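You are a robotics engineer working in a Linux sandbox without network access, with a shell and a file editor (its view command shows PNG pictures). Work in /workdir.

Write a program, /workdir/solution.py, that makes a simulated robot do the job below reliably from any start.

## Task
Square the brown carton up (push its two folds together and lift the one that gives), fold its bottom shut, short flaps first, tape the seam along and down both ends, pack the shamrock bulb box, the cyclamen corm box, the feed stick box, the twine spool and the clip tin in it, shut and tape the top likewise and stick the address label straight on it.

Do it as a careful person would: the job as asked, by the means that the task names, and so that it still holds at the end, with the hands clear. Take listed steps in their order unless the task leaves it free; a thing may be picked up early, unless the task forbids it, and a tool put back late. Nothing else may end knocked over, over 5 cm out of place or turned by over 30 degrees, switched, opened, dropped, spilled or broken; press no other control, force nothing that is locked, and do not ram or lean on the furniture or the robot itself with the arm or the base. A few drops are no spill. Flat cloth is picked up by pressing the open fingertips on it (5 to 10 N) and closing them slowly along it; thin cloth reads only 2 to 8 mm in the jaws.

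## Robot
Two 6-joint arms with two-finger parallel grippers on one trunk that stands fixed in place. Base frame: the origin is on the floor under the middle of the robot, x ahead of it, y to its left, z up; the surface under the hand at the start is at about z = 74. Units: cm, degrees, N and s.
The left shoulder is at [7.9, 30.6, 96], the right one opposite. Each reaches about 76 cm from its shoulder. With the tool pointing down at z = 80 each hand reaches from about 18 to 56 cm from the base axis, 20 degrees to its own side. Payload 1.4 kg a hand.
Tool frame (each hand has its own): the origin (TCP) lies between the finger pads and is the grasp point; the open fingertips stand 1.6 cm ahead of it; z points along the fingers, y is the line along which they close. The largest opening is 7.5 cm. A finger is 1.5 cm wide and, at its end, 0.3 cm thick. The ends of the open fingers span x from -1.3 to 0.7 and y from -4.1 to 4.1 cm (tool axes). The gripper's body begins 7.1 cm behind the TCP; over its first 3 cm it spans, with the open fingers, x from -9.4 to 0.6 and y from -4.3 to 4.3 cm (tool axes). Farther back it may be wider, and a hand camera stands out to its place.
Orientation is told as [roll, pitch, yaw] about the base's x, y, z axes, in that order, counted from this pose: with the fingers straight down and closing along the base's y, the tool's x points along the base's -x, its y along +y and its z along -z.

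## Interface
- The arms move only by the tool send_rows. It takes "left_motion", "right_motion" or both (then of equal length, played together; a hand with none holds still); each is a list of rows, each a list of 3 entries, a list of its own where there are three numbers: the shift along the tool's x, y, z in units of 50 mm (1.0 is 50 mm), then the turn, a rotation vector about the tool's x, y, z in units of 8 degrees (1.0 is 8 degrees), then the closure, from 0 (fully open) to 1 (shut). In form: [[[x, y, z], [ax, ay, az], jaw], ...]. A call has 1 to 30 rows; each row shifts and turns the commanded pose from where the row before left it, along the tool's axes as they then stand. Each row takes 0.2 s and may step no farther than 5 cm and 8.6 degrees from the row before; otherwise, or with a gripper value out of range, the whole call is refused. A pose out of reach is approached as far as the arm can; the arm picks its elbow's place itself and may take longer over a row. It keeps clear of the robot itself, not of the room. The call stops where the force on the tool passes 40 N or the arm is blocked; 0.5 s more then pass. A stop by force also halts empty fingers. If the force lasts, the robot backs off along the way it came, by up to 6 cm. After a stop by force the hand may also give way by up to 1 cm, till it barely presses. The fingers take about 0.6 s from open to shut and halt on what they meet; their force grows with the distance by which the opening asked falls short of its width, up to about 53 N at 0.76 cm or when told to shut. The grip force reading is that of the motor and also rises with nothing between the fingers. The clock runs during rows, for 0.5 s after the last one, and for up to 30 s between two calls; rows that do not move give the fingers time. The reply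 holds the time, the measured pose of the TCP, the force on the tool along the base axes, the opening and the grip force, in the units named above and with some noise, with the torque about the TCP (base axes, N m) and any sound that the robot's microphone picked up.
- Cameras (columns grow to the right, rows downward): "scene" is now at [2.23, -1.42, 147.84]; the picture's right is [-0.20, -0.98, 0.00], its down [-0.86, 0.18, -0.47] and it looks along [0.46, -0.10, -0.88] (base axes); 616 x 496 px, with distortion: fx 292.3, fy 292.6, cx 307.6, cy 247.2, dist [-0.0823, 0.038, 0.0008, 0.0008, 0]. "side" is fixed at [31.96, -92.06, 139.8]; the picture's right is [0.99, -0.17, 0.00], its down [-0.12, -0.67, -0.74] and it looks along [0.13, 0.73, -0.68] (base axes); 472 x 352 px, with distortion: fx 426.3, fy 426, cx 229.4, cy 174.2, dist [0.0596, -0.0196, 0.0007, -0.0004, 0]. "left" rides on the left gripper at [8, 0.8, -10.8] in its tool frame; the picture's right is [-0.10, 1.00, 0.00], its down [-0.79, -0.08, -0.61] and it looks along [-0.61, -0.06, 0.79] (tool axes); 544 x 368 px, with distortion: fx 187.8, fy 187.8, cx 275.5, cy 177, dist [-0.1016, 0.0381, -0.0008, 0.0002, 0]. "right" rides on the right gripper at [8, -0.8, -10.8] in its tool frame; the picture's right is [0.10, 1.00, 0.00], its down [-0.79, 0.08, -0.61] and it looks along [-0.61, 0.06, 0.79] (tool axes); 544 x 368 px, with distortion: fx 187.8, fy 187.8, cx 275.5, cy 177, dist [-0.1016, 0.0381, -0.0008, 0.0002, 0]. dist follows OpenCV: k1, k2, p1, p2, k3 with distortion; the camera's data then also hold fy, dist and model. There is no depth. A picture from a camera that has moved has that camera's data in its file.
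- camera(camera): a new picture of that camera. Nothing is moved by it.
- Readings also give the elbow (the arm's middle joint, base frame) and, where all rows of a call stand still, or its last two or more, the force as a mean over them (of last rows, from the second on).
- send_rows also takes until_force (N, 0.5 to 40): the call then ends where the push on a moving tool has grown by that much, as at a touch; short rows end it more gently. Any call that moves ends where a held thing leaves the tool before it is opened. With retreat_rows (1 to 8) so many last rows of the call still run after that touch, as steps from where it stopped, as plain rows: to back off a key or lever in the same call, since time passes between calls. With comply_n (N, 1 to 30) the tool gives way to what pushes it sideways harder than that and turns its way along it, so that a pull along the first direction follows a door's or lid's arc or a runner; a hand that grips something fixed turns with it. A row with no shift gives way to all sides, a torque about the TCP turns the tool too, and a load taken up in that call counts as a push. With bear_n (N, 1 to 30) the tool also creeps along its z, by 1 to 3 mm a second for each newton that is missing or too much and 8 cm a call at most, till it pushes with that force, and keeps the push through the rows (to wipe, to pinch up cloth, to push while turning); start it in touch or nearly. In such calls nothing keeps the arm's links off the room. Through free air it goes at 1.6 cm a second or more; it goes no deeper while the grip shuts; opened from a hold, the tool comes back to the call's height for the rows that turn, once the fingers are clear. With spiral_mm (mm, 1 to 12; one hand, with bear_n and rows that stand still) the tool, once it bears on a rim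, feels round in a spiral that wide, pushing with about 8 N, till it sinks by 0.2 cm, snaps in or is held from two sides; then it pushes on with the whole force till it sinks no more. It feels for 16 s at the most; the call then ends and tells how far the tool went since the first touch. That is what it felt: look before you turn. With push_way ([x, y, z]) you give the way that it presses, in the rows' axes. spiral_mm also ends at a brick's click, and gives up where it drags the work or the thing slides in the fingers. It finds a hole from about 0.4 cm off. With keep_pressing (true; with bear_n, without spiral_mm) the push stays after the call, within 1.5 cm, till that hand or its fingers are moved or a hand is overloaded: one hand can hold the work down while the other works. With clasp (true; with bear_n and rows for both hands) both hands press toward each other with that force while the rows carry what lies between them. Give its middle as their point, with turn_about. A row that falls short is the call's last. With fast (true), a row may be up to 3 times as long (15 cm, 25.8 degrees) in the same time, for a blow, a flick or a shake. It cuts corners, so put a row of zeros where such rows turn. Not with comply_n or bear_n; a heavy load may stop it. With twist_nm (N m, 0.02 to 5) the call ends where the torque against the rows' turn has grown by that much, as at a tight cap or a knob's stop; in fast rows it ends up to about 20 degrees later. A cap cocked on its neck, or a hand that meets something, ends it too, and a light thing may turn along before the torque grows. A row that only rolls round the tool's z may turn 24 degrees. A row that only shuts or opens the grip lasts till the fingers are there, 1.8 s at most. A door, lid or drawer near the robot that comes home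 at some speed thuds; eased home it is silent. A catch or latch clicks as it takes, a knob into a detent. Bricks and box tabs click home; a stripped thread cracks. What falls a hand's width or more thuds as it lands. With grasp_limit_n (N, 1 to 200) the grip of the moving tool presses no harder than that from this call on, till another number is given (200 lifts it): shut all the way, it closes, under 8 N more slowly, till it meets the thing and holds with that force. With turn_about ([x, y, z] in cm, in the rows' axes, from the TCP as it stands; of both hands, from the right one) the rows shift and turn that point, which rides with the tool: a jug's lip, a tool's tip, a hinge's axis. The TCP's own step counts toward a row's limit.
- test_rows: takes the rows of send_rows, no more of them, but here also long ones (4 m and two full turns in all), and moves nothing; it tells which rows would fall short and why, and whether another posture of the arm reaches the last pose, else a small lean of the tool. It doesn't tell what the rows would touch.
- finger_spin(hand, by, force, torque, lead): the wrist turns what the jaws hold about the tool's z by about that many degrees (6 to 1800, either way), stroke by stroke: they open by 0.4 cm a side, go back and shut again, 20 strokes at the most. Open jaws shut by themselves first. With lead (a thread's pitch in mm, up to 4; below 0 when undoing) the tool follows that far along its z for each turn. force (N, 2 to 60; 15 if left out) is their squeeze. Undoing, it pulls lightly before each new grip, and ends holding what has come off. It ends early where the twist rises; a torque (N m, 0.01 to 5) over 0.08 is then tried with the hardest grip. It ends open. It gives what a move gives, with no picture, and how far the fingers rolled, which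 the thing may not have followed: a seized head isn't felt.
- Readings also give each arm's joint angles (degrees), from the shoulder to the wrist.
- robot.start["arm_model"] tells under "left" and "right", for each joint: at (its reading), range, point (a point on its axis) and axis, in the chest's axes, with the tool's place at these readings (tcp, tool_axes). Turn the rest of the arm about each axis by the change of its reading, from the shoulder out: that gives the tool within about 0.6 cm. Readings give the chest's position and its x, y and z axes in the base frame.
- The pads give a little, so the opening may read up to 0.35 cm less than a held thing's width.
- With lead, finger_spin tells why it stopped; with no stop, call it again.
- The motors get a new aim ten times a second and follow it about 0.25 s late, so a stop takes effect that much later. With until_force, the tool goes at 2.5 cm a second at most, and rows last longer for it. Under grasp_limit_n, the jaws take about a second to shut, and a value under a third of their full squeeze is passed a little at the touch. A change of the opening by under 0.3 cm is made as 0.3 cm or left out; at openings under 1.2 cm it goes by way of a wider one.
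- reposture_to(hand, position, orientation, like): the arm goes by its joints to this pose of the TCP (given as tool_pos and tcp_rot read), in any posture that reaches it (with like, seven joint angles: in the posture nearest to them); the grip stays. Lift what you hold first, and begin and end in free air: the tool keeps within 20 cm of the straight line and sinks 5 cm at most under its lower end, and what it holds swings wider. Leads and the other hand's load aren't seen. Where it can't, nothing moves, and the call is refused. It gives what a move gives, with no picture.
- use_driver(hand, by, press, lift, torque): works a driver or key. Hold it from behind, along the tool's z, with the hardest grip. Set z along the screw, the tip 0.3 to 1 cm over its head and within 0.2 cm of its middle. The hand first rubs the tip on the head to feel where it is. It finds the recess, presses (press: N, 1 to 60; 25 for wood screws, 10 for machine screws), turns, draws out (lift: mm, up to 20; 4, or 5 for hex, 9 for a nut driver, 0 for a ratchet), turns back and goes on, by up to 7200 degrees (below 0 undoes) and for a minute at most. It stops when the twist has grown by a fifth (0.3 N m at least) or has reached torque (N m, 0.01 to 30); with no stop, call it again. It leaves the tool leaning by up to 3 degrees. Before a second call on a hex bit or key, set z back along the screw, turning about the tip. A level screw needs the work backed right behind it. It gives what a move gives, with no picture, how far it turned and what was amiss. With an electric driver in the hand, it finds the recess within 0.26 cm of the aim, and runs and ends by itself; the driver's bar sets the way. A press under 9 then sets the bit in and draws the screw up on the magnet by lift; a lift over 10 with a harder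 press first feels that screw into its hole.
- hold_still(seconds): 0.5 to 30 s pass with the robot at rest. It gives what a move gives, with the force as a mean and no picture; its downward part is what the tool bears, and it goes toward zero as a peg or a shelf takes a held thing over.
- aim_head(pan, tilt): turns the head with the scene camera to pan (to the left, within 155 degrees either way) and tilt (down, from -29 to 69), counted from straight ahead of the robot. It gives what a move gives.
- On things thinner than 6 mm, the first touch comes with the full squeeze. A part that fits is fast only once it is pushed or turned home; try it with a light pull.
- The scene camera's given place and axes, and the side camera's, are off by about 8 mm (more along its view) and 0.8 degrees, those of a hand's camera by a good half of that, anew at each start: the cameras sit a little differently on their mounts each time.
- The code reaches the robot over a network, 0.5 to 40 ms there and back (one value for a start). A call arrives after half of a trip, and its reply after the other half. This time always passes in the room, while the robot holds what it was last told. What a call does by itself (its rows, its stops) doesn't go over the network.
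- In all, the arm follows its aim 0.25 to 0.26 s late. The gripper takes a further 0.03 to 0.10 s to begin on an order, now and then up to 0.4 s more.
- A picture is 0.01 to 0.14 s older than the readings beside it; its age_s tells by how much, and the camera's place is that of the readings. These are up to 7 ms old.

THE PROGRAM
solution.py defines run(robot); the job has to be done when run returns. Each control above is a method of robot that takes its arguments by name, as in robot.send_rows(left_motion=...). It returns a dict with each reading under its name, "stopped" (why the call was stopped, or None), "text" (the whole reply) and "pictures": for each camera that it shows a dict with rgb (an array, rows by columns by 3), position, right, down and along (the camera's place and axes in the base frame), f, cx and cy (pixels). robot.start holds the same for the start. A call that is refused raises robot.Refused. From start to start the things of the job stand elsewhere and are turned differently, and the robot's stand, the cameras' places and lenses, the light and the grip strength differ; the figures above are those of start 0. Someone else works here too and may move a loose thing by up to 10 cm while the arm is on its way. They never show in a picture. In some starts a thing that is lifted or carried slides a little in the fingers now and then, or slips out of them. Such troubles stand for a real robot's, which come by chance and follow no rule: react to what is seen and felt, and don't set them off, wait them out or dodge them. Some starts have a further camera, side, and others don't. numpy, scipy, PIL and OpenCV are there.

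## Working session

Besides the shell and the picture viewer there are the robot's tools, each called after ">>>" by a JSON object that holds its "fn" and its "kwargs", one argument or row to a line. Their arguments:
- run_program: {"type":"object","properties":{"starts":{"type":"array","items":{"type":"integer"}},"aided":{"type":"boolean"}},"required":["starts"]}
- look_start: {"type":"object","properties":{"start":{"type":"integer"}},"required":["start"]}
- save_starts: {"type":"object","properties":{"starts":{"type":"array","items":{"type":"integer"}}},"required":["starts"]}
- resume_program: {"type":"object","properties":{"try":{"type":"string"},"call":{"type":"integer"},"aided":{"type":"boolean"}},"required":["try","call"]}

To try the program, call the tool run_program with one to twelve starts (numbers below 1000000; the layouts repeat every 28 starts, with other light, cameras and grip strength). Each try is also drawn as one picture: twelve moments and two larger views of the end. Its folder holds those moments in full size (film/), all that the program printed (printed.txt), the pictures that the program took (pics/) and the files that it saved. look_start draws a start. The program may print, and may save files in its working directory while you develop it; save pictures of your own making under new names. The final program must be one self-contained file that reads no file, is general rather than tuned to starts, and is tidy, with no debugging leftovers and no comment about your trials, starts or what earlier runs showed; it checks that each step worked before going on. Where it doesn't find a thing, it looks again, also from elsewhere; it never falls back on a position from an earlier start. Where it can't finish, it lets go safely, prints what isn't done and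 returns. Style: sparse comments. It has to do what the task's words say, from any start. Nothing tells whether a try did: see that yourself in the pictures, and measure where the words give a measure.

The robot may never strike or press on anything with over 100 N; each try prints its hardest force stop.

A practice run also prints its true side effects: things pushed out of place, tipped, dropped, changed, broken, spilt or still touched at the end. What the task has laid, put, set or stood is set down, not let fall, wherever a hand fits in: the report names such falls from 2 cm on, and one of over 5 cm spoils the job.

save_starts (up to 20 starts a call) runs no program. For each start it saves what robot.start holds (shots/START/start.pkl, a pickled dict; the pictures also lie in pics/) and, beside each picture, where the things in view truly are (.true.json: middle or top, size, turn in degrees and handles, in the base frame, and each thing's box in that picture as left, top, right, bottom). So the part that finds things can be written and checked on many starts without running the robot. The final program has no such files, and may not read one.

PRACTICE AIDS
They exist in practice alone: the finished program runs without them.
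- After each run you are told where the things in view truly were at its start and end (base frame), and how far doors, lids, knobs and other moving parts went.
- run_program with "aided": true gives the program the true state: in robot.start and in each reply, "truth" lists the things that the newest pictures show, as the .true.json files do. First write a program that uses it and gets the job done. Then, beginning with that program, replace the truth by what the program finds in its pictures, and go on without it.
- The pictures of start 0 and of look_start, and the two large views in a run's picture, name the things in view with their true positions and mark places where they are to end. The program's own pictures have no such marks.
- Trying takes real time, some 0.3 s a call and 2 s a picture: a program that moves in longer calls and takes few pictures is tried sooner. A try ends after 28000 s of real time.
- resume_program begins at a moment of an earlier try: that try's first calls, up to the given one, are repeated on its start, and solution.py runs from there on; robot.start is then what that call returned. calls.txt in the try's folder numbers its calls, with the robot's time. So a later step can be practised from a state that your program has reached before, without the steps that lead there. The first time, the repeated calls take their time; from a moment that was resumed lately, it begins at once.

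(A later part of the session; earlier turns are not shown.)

```bash
cd /workdir && cat src/g_eyes.py src/m_job.py
```

```text
# ---- Keeping track ----

ASIDE = {"left": (vec(20, 54, 102), rpy(0, -15, 55)), "right": (vec(17, -58, 101), rpy(0, -15, -65))}
REST = {"left": (vec(26, 46, 102), rpy(0, -20, 25)), "right": (vec(24, -52, 103), rpy(0, -20, -40))}
SWEEP = {"left": [(-10, 40, 60, 65, 35, -80), (20, 20, 130, -45, -70, -75), (30, 35, 90, 75, -50, -65),
                  (30, 20, 90, 75, -45, 80), (-5, 30, 90, 65, 40, 65), (-15, 30, 110, -35, 65, 65)],
         "right": [(-25, 20, 95, 75, 40, -85), (30, 0, 125, 55, -65, -105), (30, 35, 90, 75, -50, -65),
                   (25, 0, 130, 65, -65, 40), (15, -25, 120, 45, 40, 65), (-25, 5, 125, 65, 45, 100)]}


def gun_boxes(place):
    middle, axes = lying_gun(place)
    parts = {"roll": ((3.9, 1), 0, (10.5, 6.2, 5.8)), "roll across": ((3.9, 1), 90, (10.5, 6.2, 5.8)),
             "nose": ((10.5, -3.4), -20, (10, 5, 5.8)), "handle": ((-8.4, -1.65), 0, (14, 3, 3.4))}
    return {"gun " + key: Box(middle + axes @ vec(*at, 0), turn(Z, place[2] + yaw), size)
            for key, (at, yaw, size) in parts.items()}


class Eyes:
    """What is known of the things, and the looks that keep it true."""

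    def __init__(self, robot):
        self.rig = Rig(robot)
        self.room = Room(self.rig)
        self.carton = self.gun = self.home = self.grip = self.feeder = self.table = self.sought = None
        self.items, self.packed, self.loads = {}, {}, {}
        self.tumbled, self.taped = set(), set()

    def take_up(self, hand, name, points, put_back):
        """Notes what the hand holds, its outline in the tool's frame, and how to be rid of it."""
        self.loads[hand], self.room.held[hand] = (name, self.rig.opening(hand), put_back), points

    def unload(self, hand):
        self.loads.pop(hand, None)
        self.rig.arms[hand].weight = NO_PUSH
        self.room.held[hand] = np.zeros((0, 3))

    def slipped(self, hand):
        stop = self.rig.last["stopped"] or ""
        return hand in self.loads and (self.rig.opening(hand) < self.loads[hand][1] - 1.5
                                       or f"({hand} hand): the held thing left" in stop)

    def check(self, arrived):
        for hand in filter(self.slipped, HANDS):
            raise Failed(f"the {self.loads[hand][0]} has slipped from the {hand} hand")
        if not arrived:
            raise Failed(f"a move was cut short: {self.rig.last['stopped'] or 'out of reach'}")

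    def must(self, paths, **options):
        self.check(self.rig.follow(paths, **options))

    def go(self, hand, p, R, jaw=None, wanted=2.5, **more):
        self.check(self.room.travel(hand, p, R, jaw, wanted, extra=self.carton.panels() if self.carton else (), **more))

    def rest(self, *hands, poses=REST):
        for hand in hands:
            if np.linalg.norm(self.rig.goal[hand][0] - poses[hand][0]) > 2:
                self.go(hand, *poses[hand], wanted=3)

    def survey(self):
        """Finds all things, and the arms' errors from many views of the table and the flat carton."""
        rig, room = self.rig, self.room
        room.boxes = {"low": Box((70, 0, 70), np.eye(3), (106, 200, 28)),
                      "far": Box((80, -20, 90), np.eye(3), (46, 120, 26))}
        rig.head(-15, 52)
        for _ in range(3):
            self.rest(*HANDS, poses=ASIDE)
            cams = [rig.look("scene")]
            flat = find_flat(cams[0])
            if flat is None:
                rig.head(-15 + room.rng.uniform(-15, 15), 56)
                continue
            self.table, flat = calibrate(rig, cams, find_table(cams[0]), flat, (8, 4, 3))
            middle = vec(*flat[:2], 0) + heading(flat[2]) * 8.5
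            for hand in HANDS:
                for q in SWEEP[hand]:
                    self.go(hand, *chain(hand, q + np.eye(6)[0] * bearing(middle - shoulder(hand)))[2:], wanted=3)
                    rig.wait(0.5)
                    cams.append(rig.look(hand))
                self.rest(hand, poses=ASIDE)
            cams.append(rig.look("scene"))
            after, seen = refine(cams[-1:], flat_carton, flat, ("card",), (2, 2, 5))
            if seen > 0.5 and (np.abs(after - flat) < (0.4, 0.4, 1)).all():
                break
        else:
            raise Failed("the flat carton was not found lying still")
        self.table, flat = calibrate(rig, cams, self.table, flat, (30, 20, 10, 5, 3))
        self.carton = lying_carton(flat, heading(flat[2]), 2)
        poster = poster_box(find_poster(cams[-1], self.table))
        room.boxes = {"table": table_box(*self.table, 8),
                      "poster": Box(poster.middle + poster.axes[:, 0], poster.axes, poster.half * 2 + (3, 2, 2))}
        front, left = self.table
        self.seek("label", self.see_feeder, vec(front + 30, left - 30, 0), 25, cams[-1])
        self.seek("tape gun", self.see_gun, vec(front + 25, left - 95, 0), 25, cams[-1])
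        for name in ITEMS:
            self.seek(name, partial(self.see_item, name), vec(front + 30, left - 25, 0), 36, cams[-1])

    def seek(self, name, see, near, reach, cam=None):
        """Looks from the head, then with the arms out of the view, then through a hand's camera."""
        rig = self.rig
        if see(cam or rig.look("scene"), near, reach):
            return
        self.rest(*HANDS, poses=ASIDE)
        if see(rig.look("scene"), near, max(reach, 25)):
            return
        hand = HANDS[int(near[1] < -15)]
        for swing in (0, 25, -25):
            way = bearing(near - shoulder(hand)) + swing
            self.go(hand, shoulder(hand) + heading(way) * 34 + Z * 9, rpy(0, -35, way))
            if see(rig.look(hand), near, max(reach, 25)):
                return
        raise Failed(f"the {name} was not found")

    def look_again(self, hand, name, see, near):
        """From where the hand hovers; a thing that was just found from elsewhere is not sought a second time."""
        just, self.sought = self.sought == name, None
        if not see(self.rig.look(hand), near, 12) and not just:
            self.seek(name, see, near, 12)
            self.sought = name

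    def hidden(self, cam, *but):
        """The pixels that show something other than the open table: known large things and the arms."""
        solids = [b.corners()
                  for key, b in self.room.boxes.items() if not key.startswith(("table", "item", "feeder label", *but))]
        mask = covered(cam, solids + [b.corners() for b in self.carton.panels()], 2)
        mask |= ~covered(cam, [Box(vec(*self.table, TABLE) + (35, -60, 2.5), np.eye(3), (74, 124, 5)).corners()])
        return mask | arms_in_view(self.rig, cam)

    def see_feeder(self, cam, near, reach):
        place = find_feeder(cam, near, reach, self.hidden(cam, "feeder"))
        if place is not None:
            self.feeder = place
            self.room.boxes.update(feeder_boxes(place, 7.5))
        return place is not None

    def see_gun(self, cam, near, reach):
        place = find_gun(cam, near, reach, self.hidden(cam, "gun"))
        if place is not None:
            self.gun = place
            self.room.boxes.update(gun_boxes(place))
        return place is not None

    def see_item(self, name, cam, near, reach):
        item = find_item(cam, name, near, reach, self.hidden(cam), name in self.tumbled)
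        if item:
            self.note(item)
        return item is not None

    def note(self, item):
        self.items[item.name] = item
        self.room.boxes["item " + item.name] = item.box()

    def see_carton(self, *guesses, reach=4.0):
        """Measures the carton where it is expected or, failing that, farther round."""
        guesses = guesses or [self.carton]
        self.carton = guesses[0]
        for attempt, (far, turns) in enumerate(((reach, 14), (13, 35), (20, 60))):
            cam = self.rig.look("scene")
            shears = [c.but(shear=c.shear + more) for c in guesses
                      for more in (0, -25, 20)[:3 if attempt and c.limp and c.shear > 70 else 1]]
            fits = [track(cam, c, far, turns, 12 * (c.limp and c.shear > 5)) for c in shears]
            carton, seen, wrong = max(fits, key=lambda fit: fit[1] - 3 * fit[2] - mislit(cam, fit[0]))
            if seen > (0.18 if moved(guesses[0], carton) < 2 else 0.3) and wrong < 0.12:
                self.carton = carton
                return carton
        raise Failed("the carton does not stand as it should")

    def see_tube(self, near, angles, least=10):
        """A tube that looks less open than that is taken as flat."""
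        seen = self.see_carton(*(lying_carton(near.wall(0)[0], near.axes[:, 0], a) for a in angles), reach=6)
        return seen if seen.shear > least else self.see_carton(lying_carton(seen.wall(0)[0], seen.axes[:, 0], 2))


# ---- The job ----

PACK_WAY = -80


def zone(spot, way, s, t, length, width):
    axes = turn(Z, way)
    return Box(vec(*spot[:2], TABLE) + axes @ vec(s, t, 0), axes, (length, width, 60))


def tape_way(spot):
    """The gun has to pass the left arm, so the seam points nearly at that shoulder."""
    return bearing(vec(*spot, 0) - shoulder("left")) + np.interp(spot[1], (-32, -24), (1, 4))


def fold_way(spot):
    """The right fingers still stand square enough to the end wall to hold the limp tube."""
    return np.interp(spot[1], (-28, -24, -19), (-93, -85, PACK_WAY))


def roll_way(spot):
    """Both hands can stand square to the end walls."""
    return -92 + 0.9 * min(spot[1] + 19, 0)


def work_zones(spot):
    return [zone(spot, way, 0, 0, 24.7, 18) for way in (fold_way(spot), tape_way(spot))]


def roll_zones(spot):
    return [zone(spot, roll_way(spot), 0, 0, 24.7, 27.6)]


def packing_zones(spot):
    return [zone(spot, PACK_WAY, 0, 0, 24.7, 18), zone(spot + vec(2, 0), roll_way(spot), 0, 0, 24.7, 18)]


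def left_hand_zones(spot):
    """Room at the left end wall, while that does not put the carton out of the left arm's reach."""
    return [zone(spot, -90, -18, 0, 13, 8)] if spot[1] > -28 else []


class Job(Labeller):
    def __init__(self, robot):
        super().__init__(robot)
        self.zones, self.unfound = [], {}

    def prepare(self):
        self.survey()
        boxes, front = self.room.boxes, self.table[0]
        points = np.vstack([edge_points(boxes[key].corners()[[0, 2, 6, 4]], True)
                            for key in ("feeder", "feeder label")])

        def beside_feeder(x, zones):
            return next(vec(x, y)
                        for y in np.arange(-17, -90, -1) if min(z.distance(points).min() for z in zones((x, y))) > 3.5)

        self.roll_spot = beside_feeder(max(44, front + 17), roll_zones)
        self.spot = beside_feeder(max(43.5, front + 10), work_zones)
        if self.spot[1] < -24:
            self.spot = beside_feeder(max(41, front + 10), work_zones)
        self.pack_spot = beside_feeder(max(41, front + 8), lambda spot: packing_zones(spot) + left_hand_zones(spot))
        self.zones = roll_zones(self.roll_spot) + work_zones(self.spot) + packing_zones(self.pack_spot)
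        self.parking = self.parking_place(self.zones + [boxes["poster"]])

    def open_up(self):
        slides = 0
        for _ in range(10):
            if self.carton.shear > 89 - 6 * self.overfolds:
                return
            flat = self.opening_place((7 if self.cracks < 2 else 2.5) + 3 * slides)
            foot, way = flat.wall(0)[0], bearing(flat.axes[:, 0])
            swept = swept_zones([pose[:2] for pose in self.bracing(flat, skip=("item",))[0]], 0)
            self.clear(self.zones + swept + [zone(foot, way, 8.5, 0, 40, 26)])
            if flat is self.carton:
                if self.gun_gap(self.gun) < 1 and self.gun_gap(self.parking) > 2.8:
                    self.move_gun(self.parking)
                self.square()
                slides = 0
            else:
                self.slide(flat)
                slides += 1
        raise Failed("the carton does not open")

    def landing_cost(self, roll, spot):
        _, poses, opening, cost = self.clasp_plan(spot, roll_way(spot), roll, 2)
        blocking = self.in_the_way(swept_zones(poses["left"], opening), 0.8)
        return cost + 0.2 * np.linalg.norm(spot - self.pack_spot) + 4 * len(blocking)

    def stand(self, stance):
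        """Rolls the carton a quarter turn at a time, well away from the table's edge."""
        for _ in range(5):
            if self.carton.stance == stance:
                return
            self.bring(self.roll_spot, roll_way(self.roll_spot), 3)
            roll = max((90, -90), key=lambda a: self.carton.rolled(a).axes[:, 2] @ (Z * stance + X * 0.5))
            spot = self.roll_spot
            if self.carton.rolled(roll).stance == UPRIGHT:
                spots = [self.pack_spot + (dx, dy) for dy in (0, -5, -10)
                         for dx in (2, 5) if not dy or self.pack_spot[1] + dy > -33]
                spot = min(spots, key=partial(self.landing_cost, roll))
            self.carry(spot, roll_way(spot), roll, 2)
        raise Failed("the carton was not turned")

    def set_up(self, stance, within=2.0):
        self.stand(stance)
        self.bring(*((self.pack_spot, PACK_WAY) if stance == UPRIGHT else (self.spot, fold_way(self.spot))), within)

    def fold_flaps(self, stance, peak):
        for fold in (partial(self.fold_short, peak), self.fold_near):
            self.set_up(stance, 3.5)
            fold()

    def tape_seam(self, stance):
        if stance not in self.taped:
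            self.stand(stance)
            self.move_gun(self.parking)
            self.bring(self.spot, tape_way(self.spot), 1.5)
            (self.hold_down if self.carton.shut else self.hold_shut)()
            if not any(self.take_gun(WORK_GRIP) for _ in range(2)):
                raise Failed("the tape gun was not at its place")
            self.tape()
            self.lay_gun(self.parking)
        self.see_carton()

    def return_gun(self):
        """The arm may not reach the very place with the gun's weight in hand."""
        if self.home is not None:
            nearer = vec(*unit(shoulder("right")[:2] - self.home[:2]), 0)
            offsets = ((0, 0), (1.8, 0), (1.8, -17), (1.8, 17), (2.8, -21), (2.8, 21))
            self.move_gun(*(self.home + nearer * far + Z * angle for far, angle in offsets), far=3.8, angle=24)
            self.rest("right")

    def steps(self):
        def closing(end, stance, peak):
            return [(f"folding the {end} flaps", partial(self.fold_flaps, stance, peak)),
                    (f"shutting and taping the {end}", partial(self.tape_seam, stance))]

        return [("finding the things", self.prepare), ("squaring the carton", self.open_up),
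                ("standing the carton up", partial(self.set_up, BOTTOM_UP)), *closing("bottom", BOTTOM_UP, 130),
                ("turning the carton over", partial(self.set_up, UPRIGHT)), ("packing", self.pack),
                *closing("top", UPRIGHT, 126),
                ("sticking the label on", self.label), ("putting the tape gun back", self.return_gun)]

    def let_go(self, keep=None):
        """Stops all pressing, sets down what is held and takes the hands away."""
        rig = self.rig
        for hand in HANDS:
            if self.slipped(hand):
                self.unfound[self.loads[hand][0]] = rig.pose(hand)[0]
                self.unload(hand)
            rig.sync(hand)
        rig.follow({hand: [()] for hand in HANDS})
        for hand in set(HANDS) - set(self.loads):
            p, R, jaw, _ = rig.goal[hand]
            if jaw == 1 and rig.opening(hand) > 0.12:
                rig.move(hand, jaw=jaw_for(rig.opening(hand) + 1.5))
                rig.move(hand, p - R[:, 2] * 4.5, step=1)
            elif p[2] < TABLE + 16:
                rig.move(hand, p + Z * 2.5 - R[:, 2] * 1.5, step=1)
        if self.carton:
            carton = self.carton
            if carton.stance and carton.stance not in self.taped:
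                self.carton = carton.folded(dict(enumerate(np.minimum(carton.flaps[carton.upper], (45, 80, 45, 80)))))
            with suppress(Failed):
                self.find_carton()
        for name, _, put_back in list(self.loads.values()):
            if name != keep:
                put_back()
        self.rest(*sorted(HANDS, key=lambda hand: -rig.goal[hand][0][2]))

    def find_carton(self):
        """In whatever way it may have come to lie."""
        carton = self.carton
        if carton.limp and carton.stance == LYING:
            self.see_tube(carton, (carton.shear, 2, 25, 55, 88))
        else:
            folds = [(0, 0, 0, 0), (90, 90, 90, 90)] + [(a, 80, b, 80) for a, b in product((0, 32, 53), repeat=2)]
            sprung = [carton.folded(dict(enumerate(angles)))
                      for angles in folds if carton.stance and carton.stance not in self.taped]
            self.see_carton(*(carton.rolled(angle) for angle in (0, 90, -90)), *sprung, reach=8)

    def recover(self):
        self.let_go(keep="label")
        if not self.zones:
            return
        self.rest(*HANDS, poses=ASIDE)
        self.find_carton()
        cam = self.rig.look("scene")
        self.see_gun(cam, self.gun, 15)
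        for name, item in list(self.items.items()):
            if name not in self.packed and name not in self.unfound:
                self.see_item(name, cam, item.middle, 12)
        for name, place in list(self.unfound.items()):
            self.find_fallen(name, place, cam)
            del self.unfound[name]

    def find_fallen(self, name, place, cam):
        if name == "tape gun":
            self.seek(name, self.see_gun, vec(*place[:2], 0), 30, cam)
        elif name in ITEMS:
            self.tumbled.add(name)
            inside = np.abs((place - self.carton.middle) @ self.carton.axes[:, :2]) < (LONG / 2 + 2, WIDE / 2 + 2)
            if self.carton.stance == UPRIGHT and inside.all() and not self.see_item(name, cam, place, 30):
                self.packed[name] = slots_for(self.items[name], self.free_slots())[0]
            else:
                self.seek(name, partial(self.see_item, name), place, 30, cam)

    def attempt(self, name, step):
        for tries in range(8):
            try:
                if tries:
                    self.recover()
                step()
                return True
            except Exception as trouble:
                print(f"Trouble in {name}: {trouble}.")
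        with suppress(Exception):
            self.let_go()
        return False


def run(robot):
    job = Job(robot)
    *steps, tidying = job.steps()
    while steps and job.attempt(*steps[0]):
        steps.pop(0)
    if not job.attempt(*tidying):
        steps.append(tidying)
    if steps:
        print("Not done: " + "; ".join(name for name, _ in steps) + ".")
    else:
        print("The parcel is packed, taped and labelled.")
```

```bash
cd /workdir && cat src/f_see.py; ls runs/123_start181/pics | head; head -20 runs/123_start181/log.txt | cut -c1-200
```

```text
# ---- Seeing ----

def sample(image, pixels):
    pixels = np.asarray(pixels, np.float32)
    return cv2.remap(np.asarray(image, np.float32), pixels[..., 0], pixels[..., 1], cv2.INTER_LINEAR)


def prism(middle, radius, height, sides=16):
    ring = np.array([heading(a) for a in np.arange(sides) * 360 / sides]) * radius
    return np.vstack([middle + ring + Z * height / 2, middle + ring - Z * height / 2])


def hulls(cam, solids, z):
    """For each convex solid, its outline on the plane and the numbers of the corners that make it."""
    first = 0
    for solid in solids:
        flat = cam.cast(solid, z)[:, :2]
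        order = cv2.convexHull(flat.astype(np.float32), returnPoints=False).ravel()
        yield flat[order], order + first
        first += len(solid)


def outline(cam, solids, step):
    """Points on the solids' common outline, as weights of their corners, with their pixels and outward normals."""
    corners = np.vstack(solids)
    shapes = list(hulls(cam, solids, TABLE))
    weights, outs = [], []
    for flat, order in shapes:
        for a, b, edge in zip(order, np.roll(order, -1), np.roll(flat, -1, 0) - flat):
            shares = np.arange(0.5, np.linalg.norm(corners[a] - corners[b]) / step + 0.2)
            part = np.zeros((len(shares), len(corners)))
            part[:, b] = shares / max(len(shares), 1)
            part[:, a] = 1 - part[:, b]
            weights.append(part)
            outs.append(np.tile(unit([edge[1], -edge[0], 1e-9]), (len(shares), 1)))
    weights, outs = np.vstack(weights), np.vstack(outs)
    points = cam.cast(weights @ corners, TABLE)
    free = (points - cam.pos) @ cam.R[:, 2] > 3
    for flat, _ in shapes:
        edges, to = np.roll(flat, -1, 0) - flat, (points + outs * 0.3)[:, None, :2] - flat
        free &= (edges[:, 0] * to[..., 1] - edges[:, 1] * to[..., 0]).min(1) < 0
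    pixels = cam.project(points)
    along = cam.project(points + np.cross(Z, outs) * 0.1) - pixels
    normals = along[:, ::-1] * (-1, 1) / (np.linalg.norm(along, axis=1, keepdims=True) + 1e-9)
    free &= ((pixels > 5) & (pixels < np.array(cam.rgb.shape[1::-1]) - 6)).all(1)
    return weights[free], pixels[free], normals[free]


def borders(cam, solids, inside, outside, reach, step):
    """Finds the step from one colour to the other within some pixels of the outline."""
    weights, pixels, normals = outline(cam, solids, step)
    if not len(pixels):
        return weights, pixels, normals, 0
    span = np.arange(-reach - 5, reach + 5.1, 0.5)
    lines = pixels[:, None] + normals[:, None] * span[:, None]
    kernel = np.r_[np.ones(6), np.zeros(9)][None] / 6
    match = np.minimum(cv2.filter2D(sample(inside, lines), -1, kernel),
                       cv2.filter2D(sample(outside, lines), -1, kernel[:, ::-1]))
    match *= np.abs(span) <= reach
    blend = cv2.filter2D(sample(outside, lines) - sample(inside, lines), -1, np.sign(np.arange(-4.0, 5))[None]) / 8
    rows, at = np.arange(len(pixels)), np.argmax((match > 0.7) * (2 + blend - 0.4 * np.abs(span) / reach), 1)
    found = match[rows, at] > 0.7
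    colours = sample(cam.smooth, lines)[rows[:, None], np.clip(at[:, None] + np.arange(-6, 7), 0, len(span) - 1)]
    before, after = colours[:, :2].mean(1, keepdims=True), colours[:, -2:].mean(1, keepdims=True)
    shares = ((colours - after) * (before - after)).sum(2) / (((before - after) ** 2).sum(2) + 1e-6)
    offsets = span[at] + 0.5 * (np.clip(shares[:, 2:-2], 0, 1).sum(1) - 4.5)
    return weights[found], (pixels + normals * offsets[:, None])[found], normals[found], len(pixels)


def misses(cam, solids, border):
    weights, pixels, normals, _ = border
    return ((cam.project(weights @ np.vstack(solids)) - pixels) * normals).sum(1)


def refine(cams, shape, guess, inside, spread, reaches=(5, 3, 2), step=0.5, outside=("table",)):
    """Fits the shape's values to its borders with the ground. Gives them and the share of the outline that is seen."""
    values, spread = np.array(guess, float), np.array(spread, float)
    masks = [(cam.mask(*inside) & ~own_hand(cam), cam.mask(*outside) & ~cam.mask(*inside)) for cam in cams]
    for reach in reaches:
        found = [borders(cam, shape(values), *pair, reach, step) for cam, pair in zip(cams, masks)]
        for scale in (0.5 * reach, 0.25 * reach):
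            trials = [shape(values + change) for change in np.vstack([0 * spread, np.diag(spread) * 0.002])]
            r, *moved = (np.concatenate([misses(cam, solids, border) for cam, border in zip(cams, found)])
                         for solids in trials)
            J = (np.array(moved) - r).T / 0.002
            weights = 0.5 / (1 + (r / scale) ** 2) ** 2
            cover = np.linalg.inv((J.T * weights) @ J + np.eye(len(values)))
            values = values - spread * (cover @ ((J.T * weights) @ r + (values - guess) / spread))
    return values, (np.abs(r) < 1.2).sum() / max(1, sum(border[3] for border in found))


def plan_view(cam, image, middle, half, z, cell):
    """The image as a map of the level plane: rows along x, columns along y."""
    steps = np.arange(-round(half / cell), round(half / cell) + 1) * cell
    points = np.stack(np.broadcast_arrays(middle[0] + steps[:, None], middle[1] + steps, z), -1)
    return sample(image, cam.project(points)) * ((points - cam.pos) @ cam.R[:, 2] > 3)


def search(cam, shape, guess, score, reach, turns, cell=0.4, rim=1.6):
    """The place (x, y, yaw) near the guess where the shape best covers high scores and is rimmed by low ones."""
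    best = (-np.inf,)
    z = np.vstack(shape(guess))[:, 2].mean()
    size = np.linalg.norm(cam.cast(np.vstack(shape(guess)), z)[:, :2] - guess[:2], axis=1).max() + rim + 1
    seen, count = plan_view(cam, score, guess, size + reach, z, cell), round(size / cell)
    for yaw in guess[2] + np.asarray(turns):
        body = np.zeros((2 * count + 1,) * 2, np.uint8)
        for flat, _ in hulls(cam, shape(vec(*guess[:2], yaw)), z):
            cv2.fillConvexPoly(body, np.int32(((flat - guess[:2]) / cell + count)[:, ::-1] * 16), 1, shift=4)
        around = cv2.dilate(body, cv2.getStructuringElement(cv2.MORPH_ELLIPSE, (2 * round(rim / cell) + 1,) * 2)) - body
        fits = cv2.matchTemplate(seen, np.float32(body / body.sum() - around / around.sum()), cv2.TM_CCORR)
        at = np.unravel_index(fits.argmax(), fits.shape)
        best = max(best, (fits.max(), *(guess[:2] + (np.array(at) - len(fits) // 2) * cell), yaw))
    return np.array(best[1:]), best[0]


def flat_carton(place):
    """The four panels of the folded tube, flaps and all; the place is that of the wall on the table."""
    ex, ey = heading(place[2]), heading(place[2] + 90)
    panels = ((-11.7, 0, 12.3, 0, 13.7), (12.3, 0, 29.2, 0.6, 13.3), (-11.7, 0.35, 5.3, 0.95, 13.3),
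              (5.3, 0.95, 29.2, 0.95, 13.7))
    return [np.array([vec(*place[:2], TABLE + z + up) + ex * s + ey * w
                      for s, z in (p[:2], p[2:4]) for w in (-p[4], p[4]) for up in (0, CARD)])
            for p in panels]


def table_box(front, left, thick=2.35):
    return Box((front + 35, left - 60, TABLE - thick / 2), np.eye(3), (70, 120, thick))


def own_hand(cam):
    """The part of a hand camera's picture that the hand may fill."""
    mask = np.zeros(cam.rgb.shape[:2], np.uint8)
    if cam.name in HANDS:
        p, R = cam.reading
        fingers, body = hand_points(round(cam.opening, 1))
        seen = (cam.pos, cam.R)
        cam.pos, cam.R = cam.given
        for part in (*np.split(fingers, 2), body[body[:, 0] < 1]):
            cv2.fillConvexPoly(mask, cv2.convexHull(np.int32(cam.project(part @ R.T + p))), 1)
        cam.pos, cam.R = seen
    return cv2.dilate(mask, np.ones((21, 21))) > 0


ARM_SPREAD = vec(0.8, 0.25, 0.25, 2.5, 2.5, 2.5, 1.0, 1.0, 0.5, 0.4, 0.4, 0.4, 0.4, 0.4, 0.4)
HEAD_SPREAD = vec(0.7, 0.7, 0.7, 0.8, 0.8, 1.2)


def calibrate(rig, cams, table, flat, reaches):
    """Fits the errors of the head and the arms to the outlines of the table and the flat carton in all pictures."""
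    parts = {"scene": slice(5, 11), "left": slice(11, 26), "right": slice(26, 41)}
    spread = np.r_[np.full(5, 20.0), HEAD_SPREAD, ARM_SPREAD, ARM_SPREAD]
    mean = np.r_[table, flat, np.zeros(36)]
    values = np.r_[table, flat, rig.head_error, rig.arms["left"].errors, rig.arms["right"].errors]
    masks = []
    for cam in cams:
        green, card, free = cam.mask("table"), cam.mask("card"), ~own_hand(cam)
        masks.append([(green, ~green & ~card & free), (card, green)])

    def shapes(v):
        return [table_box(*v[:2]).corners()], flat_carton(v[2:5])

    def residuals(cam, found, v):
        rig.place(cam, v[parts[cam.name]])
        return np.concatenate([misses(cam, solids, border) for solids, border in zip(shapes(v), found)])

    for reach in reaches:
        found = [[borders(rig.place(cam, values[parts[cam.name]]), solids, *pair, reach, step)
                  for solids, pair, step in zip(shapes(values), pairs, (2, 1))] for cam, pairs in zip(cams, masks)]
        for scale in reach * vec(0.8, 0.4, 0.2):
            normal, slope = np.diag(spread ** -2.0), (values - mean) / spread ** 2
            for cam, border in zip(cams, found):
                used = np.r_[0:5, parts[cam.name]]
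                r = residuals(cam, border, values)
                J = np.column_stack([residuals(cam, border, values + step) - r
                                     for step in np.eye(41)[used] * 0.01]) / 0.01
                weights = 1 / (1 + (r / scale) ** 2) ** 2 / (1 + scale ** 2)
                # No picture counts for more than the arm's play allows.
                play = J[:, -6:] * 0.1
                weighted = play.T * weights
                W = np.diag(weights) - weighted.T @ np.linalg.solve(np.eye(6) + weighted @ play, weighted)
                normal[np.ix_(used, used)] += J.T @ W @ J
                slope[used] += J.T @ W @ r
            values = values - np.linalg.solve(normal, slope)
    rig.head_error = values[parts["scene"]]
    for h in HANDS:
        rig.arms[h].errors = values[parts[h]]
        rig.sync(h)
    for cam in cams:
        rig.place(cam)
    return values[:2], values[2:5]


def find_table(cam):
    """The x of the table's front edge and the y of its left one."""
    score = np.float32(cam.mask("table"))
    return search(cam, lambda place: [table_box(*(place[:2] + (-35, 60))).corners()], vec(62, -22, 0), score, 25, [0],
                  0.5, 4)[0][:2] + (-35, 60)


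def find_flat(cam):
    score = np.float32(cam.mask("card")) - cam.mask("table")
    place, fit = search(cam, flat_carton, vec(45, -20, -90), score, 24, np.arange(-45, 46, 3), 0.6, 2.4)
    return place if fit > 1.1 else None


ITEMS = {"shamrock bulb box": ("green", (7.5, 4.8, 4.0)), "cyclamen corm box": ("pink", (7.5, 4.8, 4.0)),
         "feed stick box": ("blue", (9.0, 4.2, 2.4)), "twine spool": ("tan", (4.8, 4.8, 3.8)),
         "clip tin": ("yellow", (5.4, 5.4, 3.0))}
LABEL = vec(11.4, 7.6, 0.02)
ROLLER = vec(14.15, -5.05, 0)


def covered(cam, solids, grow=0):
    """The pixels that the solids fill."""
    mask = np.zeros(cam.rgb.shape[:2], np.uint8)
    for flat, _ in hulls(cam, solids, TABLE):
        rim = edge_points(np.c_[flat, np.full(len(flat), TABLE)], True, 2)
        cv2.fillPoly(mask, [np.int32(np.clip(cam.project(rim), -2000, 2000) * 16)], 1, shift=4)
    return cv2.dilate(mask, np.ones((2 * grow + 1,) * 2)) > 0


def arms_in_view(rig, cam):
    solids = []
    for hand in set(HANDS) - {cam.name}:
        p, R = rig.pose(hand)
        fingers, body = hand_points(round(rig.opening(hand), 1))
        solids += [part @ R.T + p for part in (*np.split(fingers, 2), body)]
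        balls = [prism(middle, radius, 1.5 * radius, 8)
                 for middle, radius in zip(*arm_balls(hand, rig.arms[hand].joints(p, R)))]
        solids += [np.vstack(pair) for pair in zip(balls, balls[1:])]
    return covered(cam, [solid for solid in solids if solid[:, 2].max() < cam.pos[2] - 3], 1)


def locate(cam, shapes, guess, reach, turns, colours, others=(), ignore=None, least=0.6, cell=0.4):
    """The place of a thing of these colours on the table and the number of its best shape, or None twice."""
    free = ~own_hand(cam) if ignore is None else ~own_hand(cam) & ~ignore
    rough = np.float32((cam.mask(*colours) - 0.3 * cam.mask("table")) * free)
    score = rough + np.float32(0.7 * cam.mask(*others, *colours) * free)
    best = (0, None, None)
    for number, shape in enumerate(shapes):
        place, _ = search(cam, shape, np.array(guess, float), rough, reach, turns, cell * 1.5)
        place, fit = search(cam, shape, vec(*place[:2], guess[2]), score, 3.5, turns, cell)
        scale = cam.K[0, 0] / np.linalg.norm(cam.pos - vec(*place[:2], TABLE))
        place, seen = refine([cam], shape, place, colours + others, (1.5, 1.5, 10),
                             [reach for reach in (15, 8, 4) if reach < 2.2 * scale] + [3, 2])
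        body = covered(cam, shape(place))
        filled = (cam.mask(*colours) & body & free).sum() / max(1, (body & free).sum())
        merit = seen + fit - number * (0.05 if cam.name in HANDS else 0.2)
        if seen > 0.2 and filled > least and merit > best[0]:
            best = (merit, place, number)
    return best[1:]


def item_shape(size):
    length, width, height = size
    if length == width:
        solid = prism(0 * Z, length / 2, height)
    elif length == height:
        solid = prism(0 * Z, length / 2, width) @ turn(X, 90)
    else:
        solid = Box(0 * Z, np.eye(3), size).corners()
    return lambda place: [solid @ turn(Z, place[2]).T + vec(*place[:2], TABLE + height / 2)]


def find_item(cam, name, near, reach, ignore=None, tumbled=False):
    """One that has tumbled may lie on its side."""
    colour, (a, b, c) = ITEMS[name]
    sizes = [(a, b, c), (a, c, b)][:1 + tumbled]
    turns = [0] if a == b and not tumbled else np.arange(-90, 90, 7.5)
    colours = ("green", "sheen") if colour == "green" and cam.name in HANDS else (colour,)
    others, least = (("white", "printed"), 0.12) if colour == "green" else (("white",), 0.3)
    place, face = locate(cam, map(item_shape, sizes), vec(*near[:2], 0), reach, turns, colours, others, ignore, least)
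    return None if place is None else Item(name, vec(*place[:2], TABLE + sizes[face][2] / 2), place[2], sizes[face])


def gun_solids(middle, axes):
    """The handle, the roll, the tape from there to the roller, and the side plate."""
    handle = Box((-8.8, -1.65, 0), np.eye(3), (13.1, 2.3, 3.3)).corners()
    nose = np.vstack([prism(ROLLER, 1.25, 4.8, 12), prism(vec(7, 4.8, 0), 0.1, 4.8, 3)])
    plate = np.vstack([prism(ROLLER - Z * 2.7, 1.25, 0.4, 12), prism(vec(-1.5, -1.65, -2.7), 2.2, 0.4, 8)])
    return [part @ axes.T + middle for part in (handle, prism(vec(3.9, 1, 0), 5.25, 4.8, 24), nose, plate)]


def lying_gun(place):
    return vec(*place[:2], TABLE + 2.9), turn(Z, place[2])


def find_gun(cam, near, reach, ignore=None):
    """From close above, only a part of the gun shows, so it has to lie about as expected."""
    most = 30 if cam.name in HANDS and reach < 20 else 180
    return locate(cam, [lambda place: gun_solids(*lying_gun(place))[:2]], near, reach, np.arange(-most, most + 1, 5),
                  ("red", "tape"), ("warm",), ignore, 0.4)[0]


def find_roller(cam, middle, axes):
    """The roller of the gun that is held about so, or None."""
    def gun(v):
        return middle + axes @ v[:3], axes @ from_rotvec(vec(0, *v[3:]))

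    colours, ground = ("warm", "card", "tape"), ("table", "white", "grey")
    score = cv2.GaussianBlur(np.float32(cam.mask(*colours)) - cam.mask(*ground), (0, 0), 1)
    points = np.vstack(gun_solids(middle, axes)[1:])
    aside = max(np.arange(-3, 3.1, 0.5),
                key=lambda t: sample(score, cam.project(points + axes[:, 2] * t)[None]).sum() - abs(t))
    values, seen = refine([cam], lambda v: gun_solids(*gun(v))[1:], (1, 0, aside, 0, 0), colours, (0.8, 0.6, 2, 4, 3),
                          (8, 5, 3, 2), 0.3, ground)
    place, turned = gun(values)
    return place + turned @ ROLLER if seen > 0.3 else None


def feeder_boxes(place, under=0.0):
    """The place is that of the label, which points away from the robot."""
    top, axes = vec(*place[:2], TABLE + 7.5), turn(Z, place[2])
    return {"feeder": Box(top + axes @ vec(2.85, 0, -3.75), axes, (10.7, 11.8, 7.5)),
            "feeder label": Box(top - Z * under / 2, axes, LABEL + Z * under)}


def feeder_shape(place):
    return [box.corners() for box in feeder_boxes(place).values()]


def find_feeder(cam, near, reach, ignore=None):
    place = locate(cam, [feeder_shape], near, reach, np.arange(-45, 46, 5), ("grey", "white"), (), ignore)[0]
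    if place is None:
        return None
    label, seen = refine([cam], lambda p: feeder_shape(p)[1:], place, ("white",), (1.5, 1.5, 8), (5, 3, 2), 0.3,
                         ("grey", "table"))
    return label if seen > 0.6 else place


def label_strip(pinch, way, dip, droop):
    """The label as it hangs from the fingertips, in four flat pieces."""
    ahead, across = heading(way), heading(way + 90) * LABEL[1] / 2
    dips = dip + droop * vec(0, 0.55, 0.9, 1)
    steps = vec(1.8, 3.2, 3.2, 3.2)[:, None] * (np.outer(cos(dips), ahead) - np.outer(sin(dips), Z))
    joints = pinch - steps[0] + np.cumsum(np.vstack([0 * Z, steps]), 0)
    return [np.array([a + across, a - across, b + across, b - across]) for a, b in zip(joints, joints[1:])]


def find_label(cam, pinch, way, dip=0.0, droop=0.0):
    """The point 1.8 cm from the label's near end, and its direction; None where it is not seen."""
    def shape(v):
        return label_strip(vec(*v[:2], pinch[2]), v[2], dip, v[3])

    def fitted(turns):
        place, fit = search(cam, lambda p: shape(np.r_[p, droop]), vec(*pinch[:2], way), score, 2.5, turns, 0.25, 1.0)
        return fit, *refine([cam], shape, np.r_[place, droop], ("white",), (1, 1, 12, droop / 4 + 1e-3),
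                            (6, 5, 4, 3, 2), 0.3, ground)

    ground = ("table", "card", "tape")
    score = np.float32(cam.mask("white")) - 0.5 * cam.mask(*ground)
    fit, values, seen = max(fitted([0]), fitted(np.arange(-24, 25, 4)), key=lambda found: found[2])
    return (vec(*values[:2], pinch[2]), values[2]) if fit > 0.5 and seen > 0.3 else None


def poster_box(place):
    axes = turn(Z, place[2]) @ turn(Y, 27)
    return Box(vec(*place[:2], TABLE) + axes @ vec(0.2, 0, 14.85), axes, (0.4, 42, 29.7))


def find_poster(cam, table):
    def shape(place):
        return [poster_box(place).corners()]

    score = np.float32(cam.mask("white")) - cam.mask("table")
    place, _ = search(cam, shape, vec(table[0] + 45, table[1] - 60, 0), score, 20, np.arange(-24, 25, 3), 0.6)
    return refine([cam], shape, place, ("grey", "white"), (2, 2, 4))[0]


def mislit(cam, carton):
    """The share of the carton that looks wrong, since only what faces up is bright and tape lies along the seam."""
    panels = carton.panels()
    pixels = 2 * np.argwhere((cam.mask("card", "tape") & covered(cam, [box.corners() for box in panels]))[::2, ::2])
    if not len(pixels):
        return 1.0
    rays, depths = cam.rays(pixels[:, ::-1]), []
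    for box in panels:
        start, ways = (cam.pos - box.middle) @ box.axes, rays @ box.axes
        far = -start[2] / ways[:, 2]
        depths.append(np.where((np.abs(start + ways * far[:, None])[:, :2] < box.half[:2] + 0.3).all(1), far, 1e3))
    ups = np.array([box.axes[2, 2] for box in panels])[np.argmin(depths, 0)]
    aside = np.abs((cam.pos + rays * np.min(depths, 0)[:, None] - carton.middle) @ carton.axes[:, 1])
    light, tape = cam.tone[(*pixels.T, 2)], cam.mask("tape")[tuple(pixels.T)]
    return np.where(tape, 2 * (aside > 4.5), ((ups > 0.7) & (light < -0.1)) | ((ups < 0.3) & (light > 0.05))).mean()


def track(cam, guess, reach, turns, shear):
    """The carton near the guess, the share of its outline that is seen, and the share that the picture denies."""
    def carton(v):
        return guess.but(middle=vec(*v[:2], 0), axes=turn(Z, v[2]) @ guess.axes,
                         shear=max(guess.shear + v[3], 1.0)).on_table()

    def shape(v):
        return [box.corners() for box in carton(v).panels()]

    card, table = cam.mask("card", "tape"), cam.mask("table")
    angles = np.linspace(-turns, turns, 2 * round(turns / 3) + 1)
    place, _ = search(cam, lambda p: shape(np.r_[p, 0]), vec(*guess.middle[:2], 0), np.float32(card) - table,
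                      reach, angles)
    values, seen = refine([cam], shape, np.r_[place, 0], ("card", "tape"), (2, 2, 6, shear + 1e-3), (10, 6, 3, 2), 0.7)
    _, pixels, normals = outline(cam, shape(values), 0.7)
    inner, outer = (pixels[:, None] + normals[:, None] * side * np.arange(3, 9)[:, None] for side in (-1, 1))
    body = covered(cam, shape(values))
    wrong = (sample(table & body, inner).min(1) > 0.5) | (sample(card & ~body, outer).min(1) > 0.5)
    return carton(values), seen, wrong.mean()
000_left.json
000_left.png
000_right.json
000_right.png
000_scene.json
000_scene.png
000_side.json
000_side.png
005_scene.json
005_scene.png
=== STEP 0 finding the things at call 0 clock 0 cpu 0
#2 4s go<rest | l p[ 20.   53.8 101.8] e[ 0.  -0.2 -0.2] a1 F[ 0.  0. -0.] o7.5
#3 10s go<rest | r p[ 17.1 -58.  100.9] e[ 0.1 -0.  -0.1] a0 F[-0.  1. -1.] o7.5
Trouble in finding the things: the flat carton was not found lying still.
#10 14s let_go<recover | l p[ 20.   53.8 101.8] e[ 0.  -0.1 -0. ] a0 F[-0.  0. -1.] o7.5 | r p[ 17.1 -58.  100.9] e[-0.  0. -0.] a0 F[0. 1. 0.] o7.5
#11 16s go<rest | l p[ 25.9  46.1 102. ] e[-0.1  0.1 -0. ] a0 F[1. 2. 3.] o7.5
#12 18s go<rest | r p[ 23.9 -52.  102.9] e[-0.1 -0.  -0.1] a1 F[-2.  2. -3.] o7.5
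#14 22s go<rest | l p[ 20.2  53.9 102.1] e[ 0.2 -0.1  0.1] a0 F[-1. -4. -3.] o7.5
#15 24s go<rest | r p[ 17.1 -57.9 101. ] e[0.1 0.1 0. ] a1 F[-1.  1. -1.] o7.5
Trouble in finding the things: the flat carton was not found lying still.
#22 28s let_go<recover | l p[ 20.2  53.9 102.1] e[ 0. -0.  0.] a0 F[-0. -2. -1.] o7.5 | r p[ 17.2 -57.9 101. ] e[0. 0. 0.] a0 F[-0. -0.  1.] o7.5
#23 30s go<rest | l p[ 26.   46.  102.1] e[-0.   0.   0.1] a1 F[2. 1. 2.] o7.5
#24 32s go<rest | r p[ 23.9 -52.1 102.9] e[-0.1 -0.1 -0.1] a1 F[ 2. -1.  1.] o7.5
#26 36s go<rest | l p[ 20.1  53.9 101.9] e[ 0.1 -0.1 -0.1] a1 F[-0. -4. -3.] o7.5
#27 38s go<rest | r p[ 17.2 -57.9 101. ] e[0.2 0.1 0. ] a1 F[-1.  2. -2.] o7.5
Trouble in finding the things: the flat carton was not found lying still.
#34 42s let_go<recover | l p[ 20.2  53.9 102. ] e[ 0. -0.  0.] a0 F[ 0. -0. -1.] o7.5 | r p[ 17.2 -57.8 101.1] e[0.1 0.1 0. ] a0 F[1. 1. 0.] o7.5
#35 44s go<rest | l p[ 26.   46.1 102. ] e[-0.   0.1 -0. ] a0 F[-0.  1.  1.] o7.5
#36 46s go<rest | r p[ 23.9 -51.9 103. ] e[-0.1  0.1  0. ] a1 F[-0. -1. -0.] o7.5
#38 49s go<rest | l p[ 20.   53.9 102. ] e[ 0.  -0.1 -0. ] a1 F[-1. -3. -3.] o7.5
```

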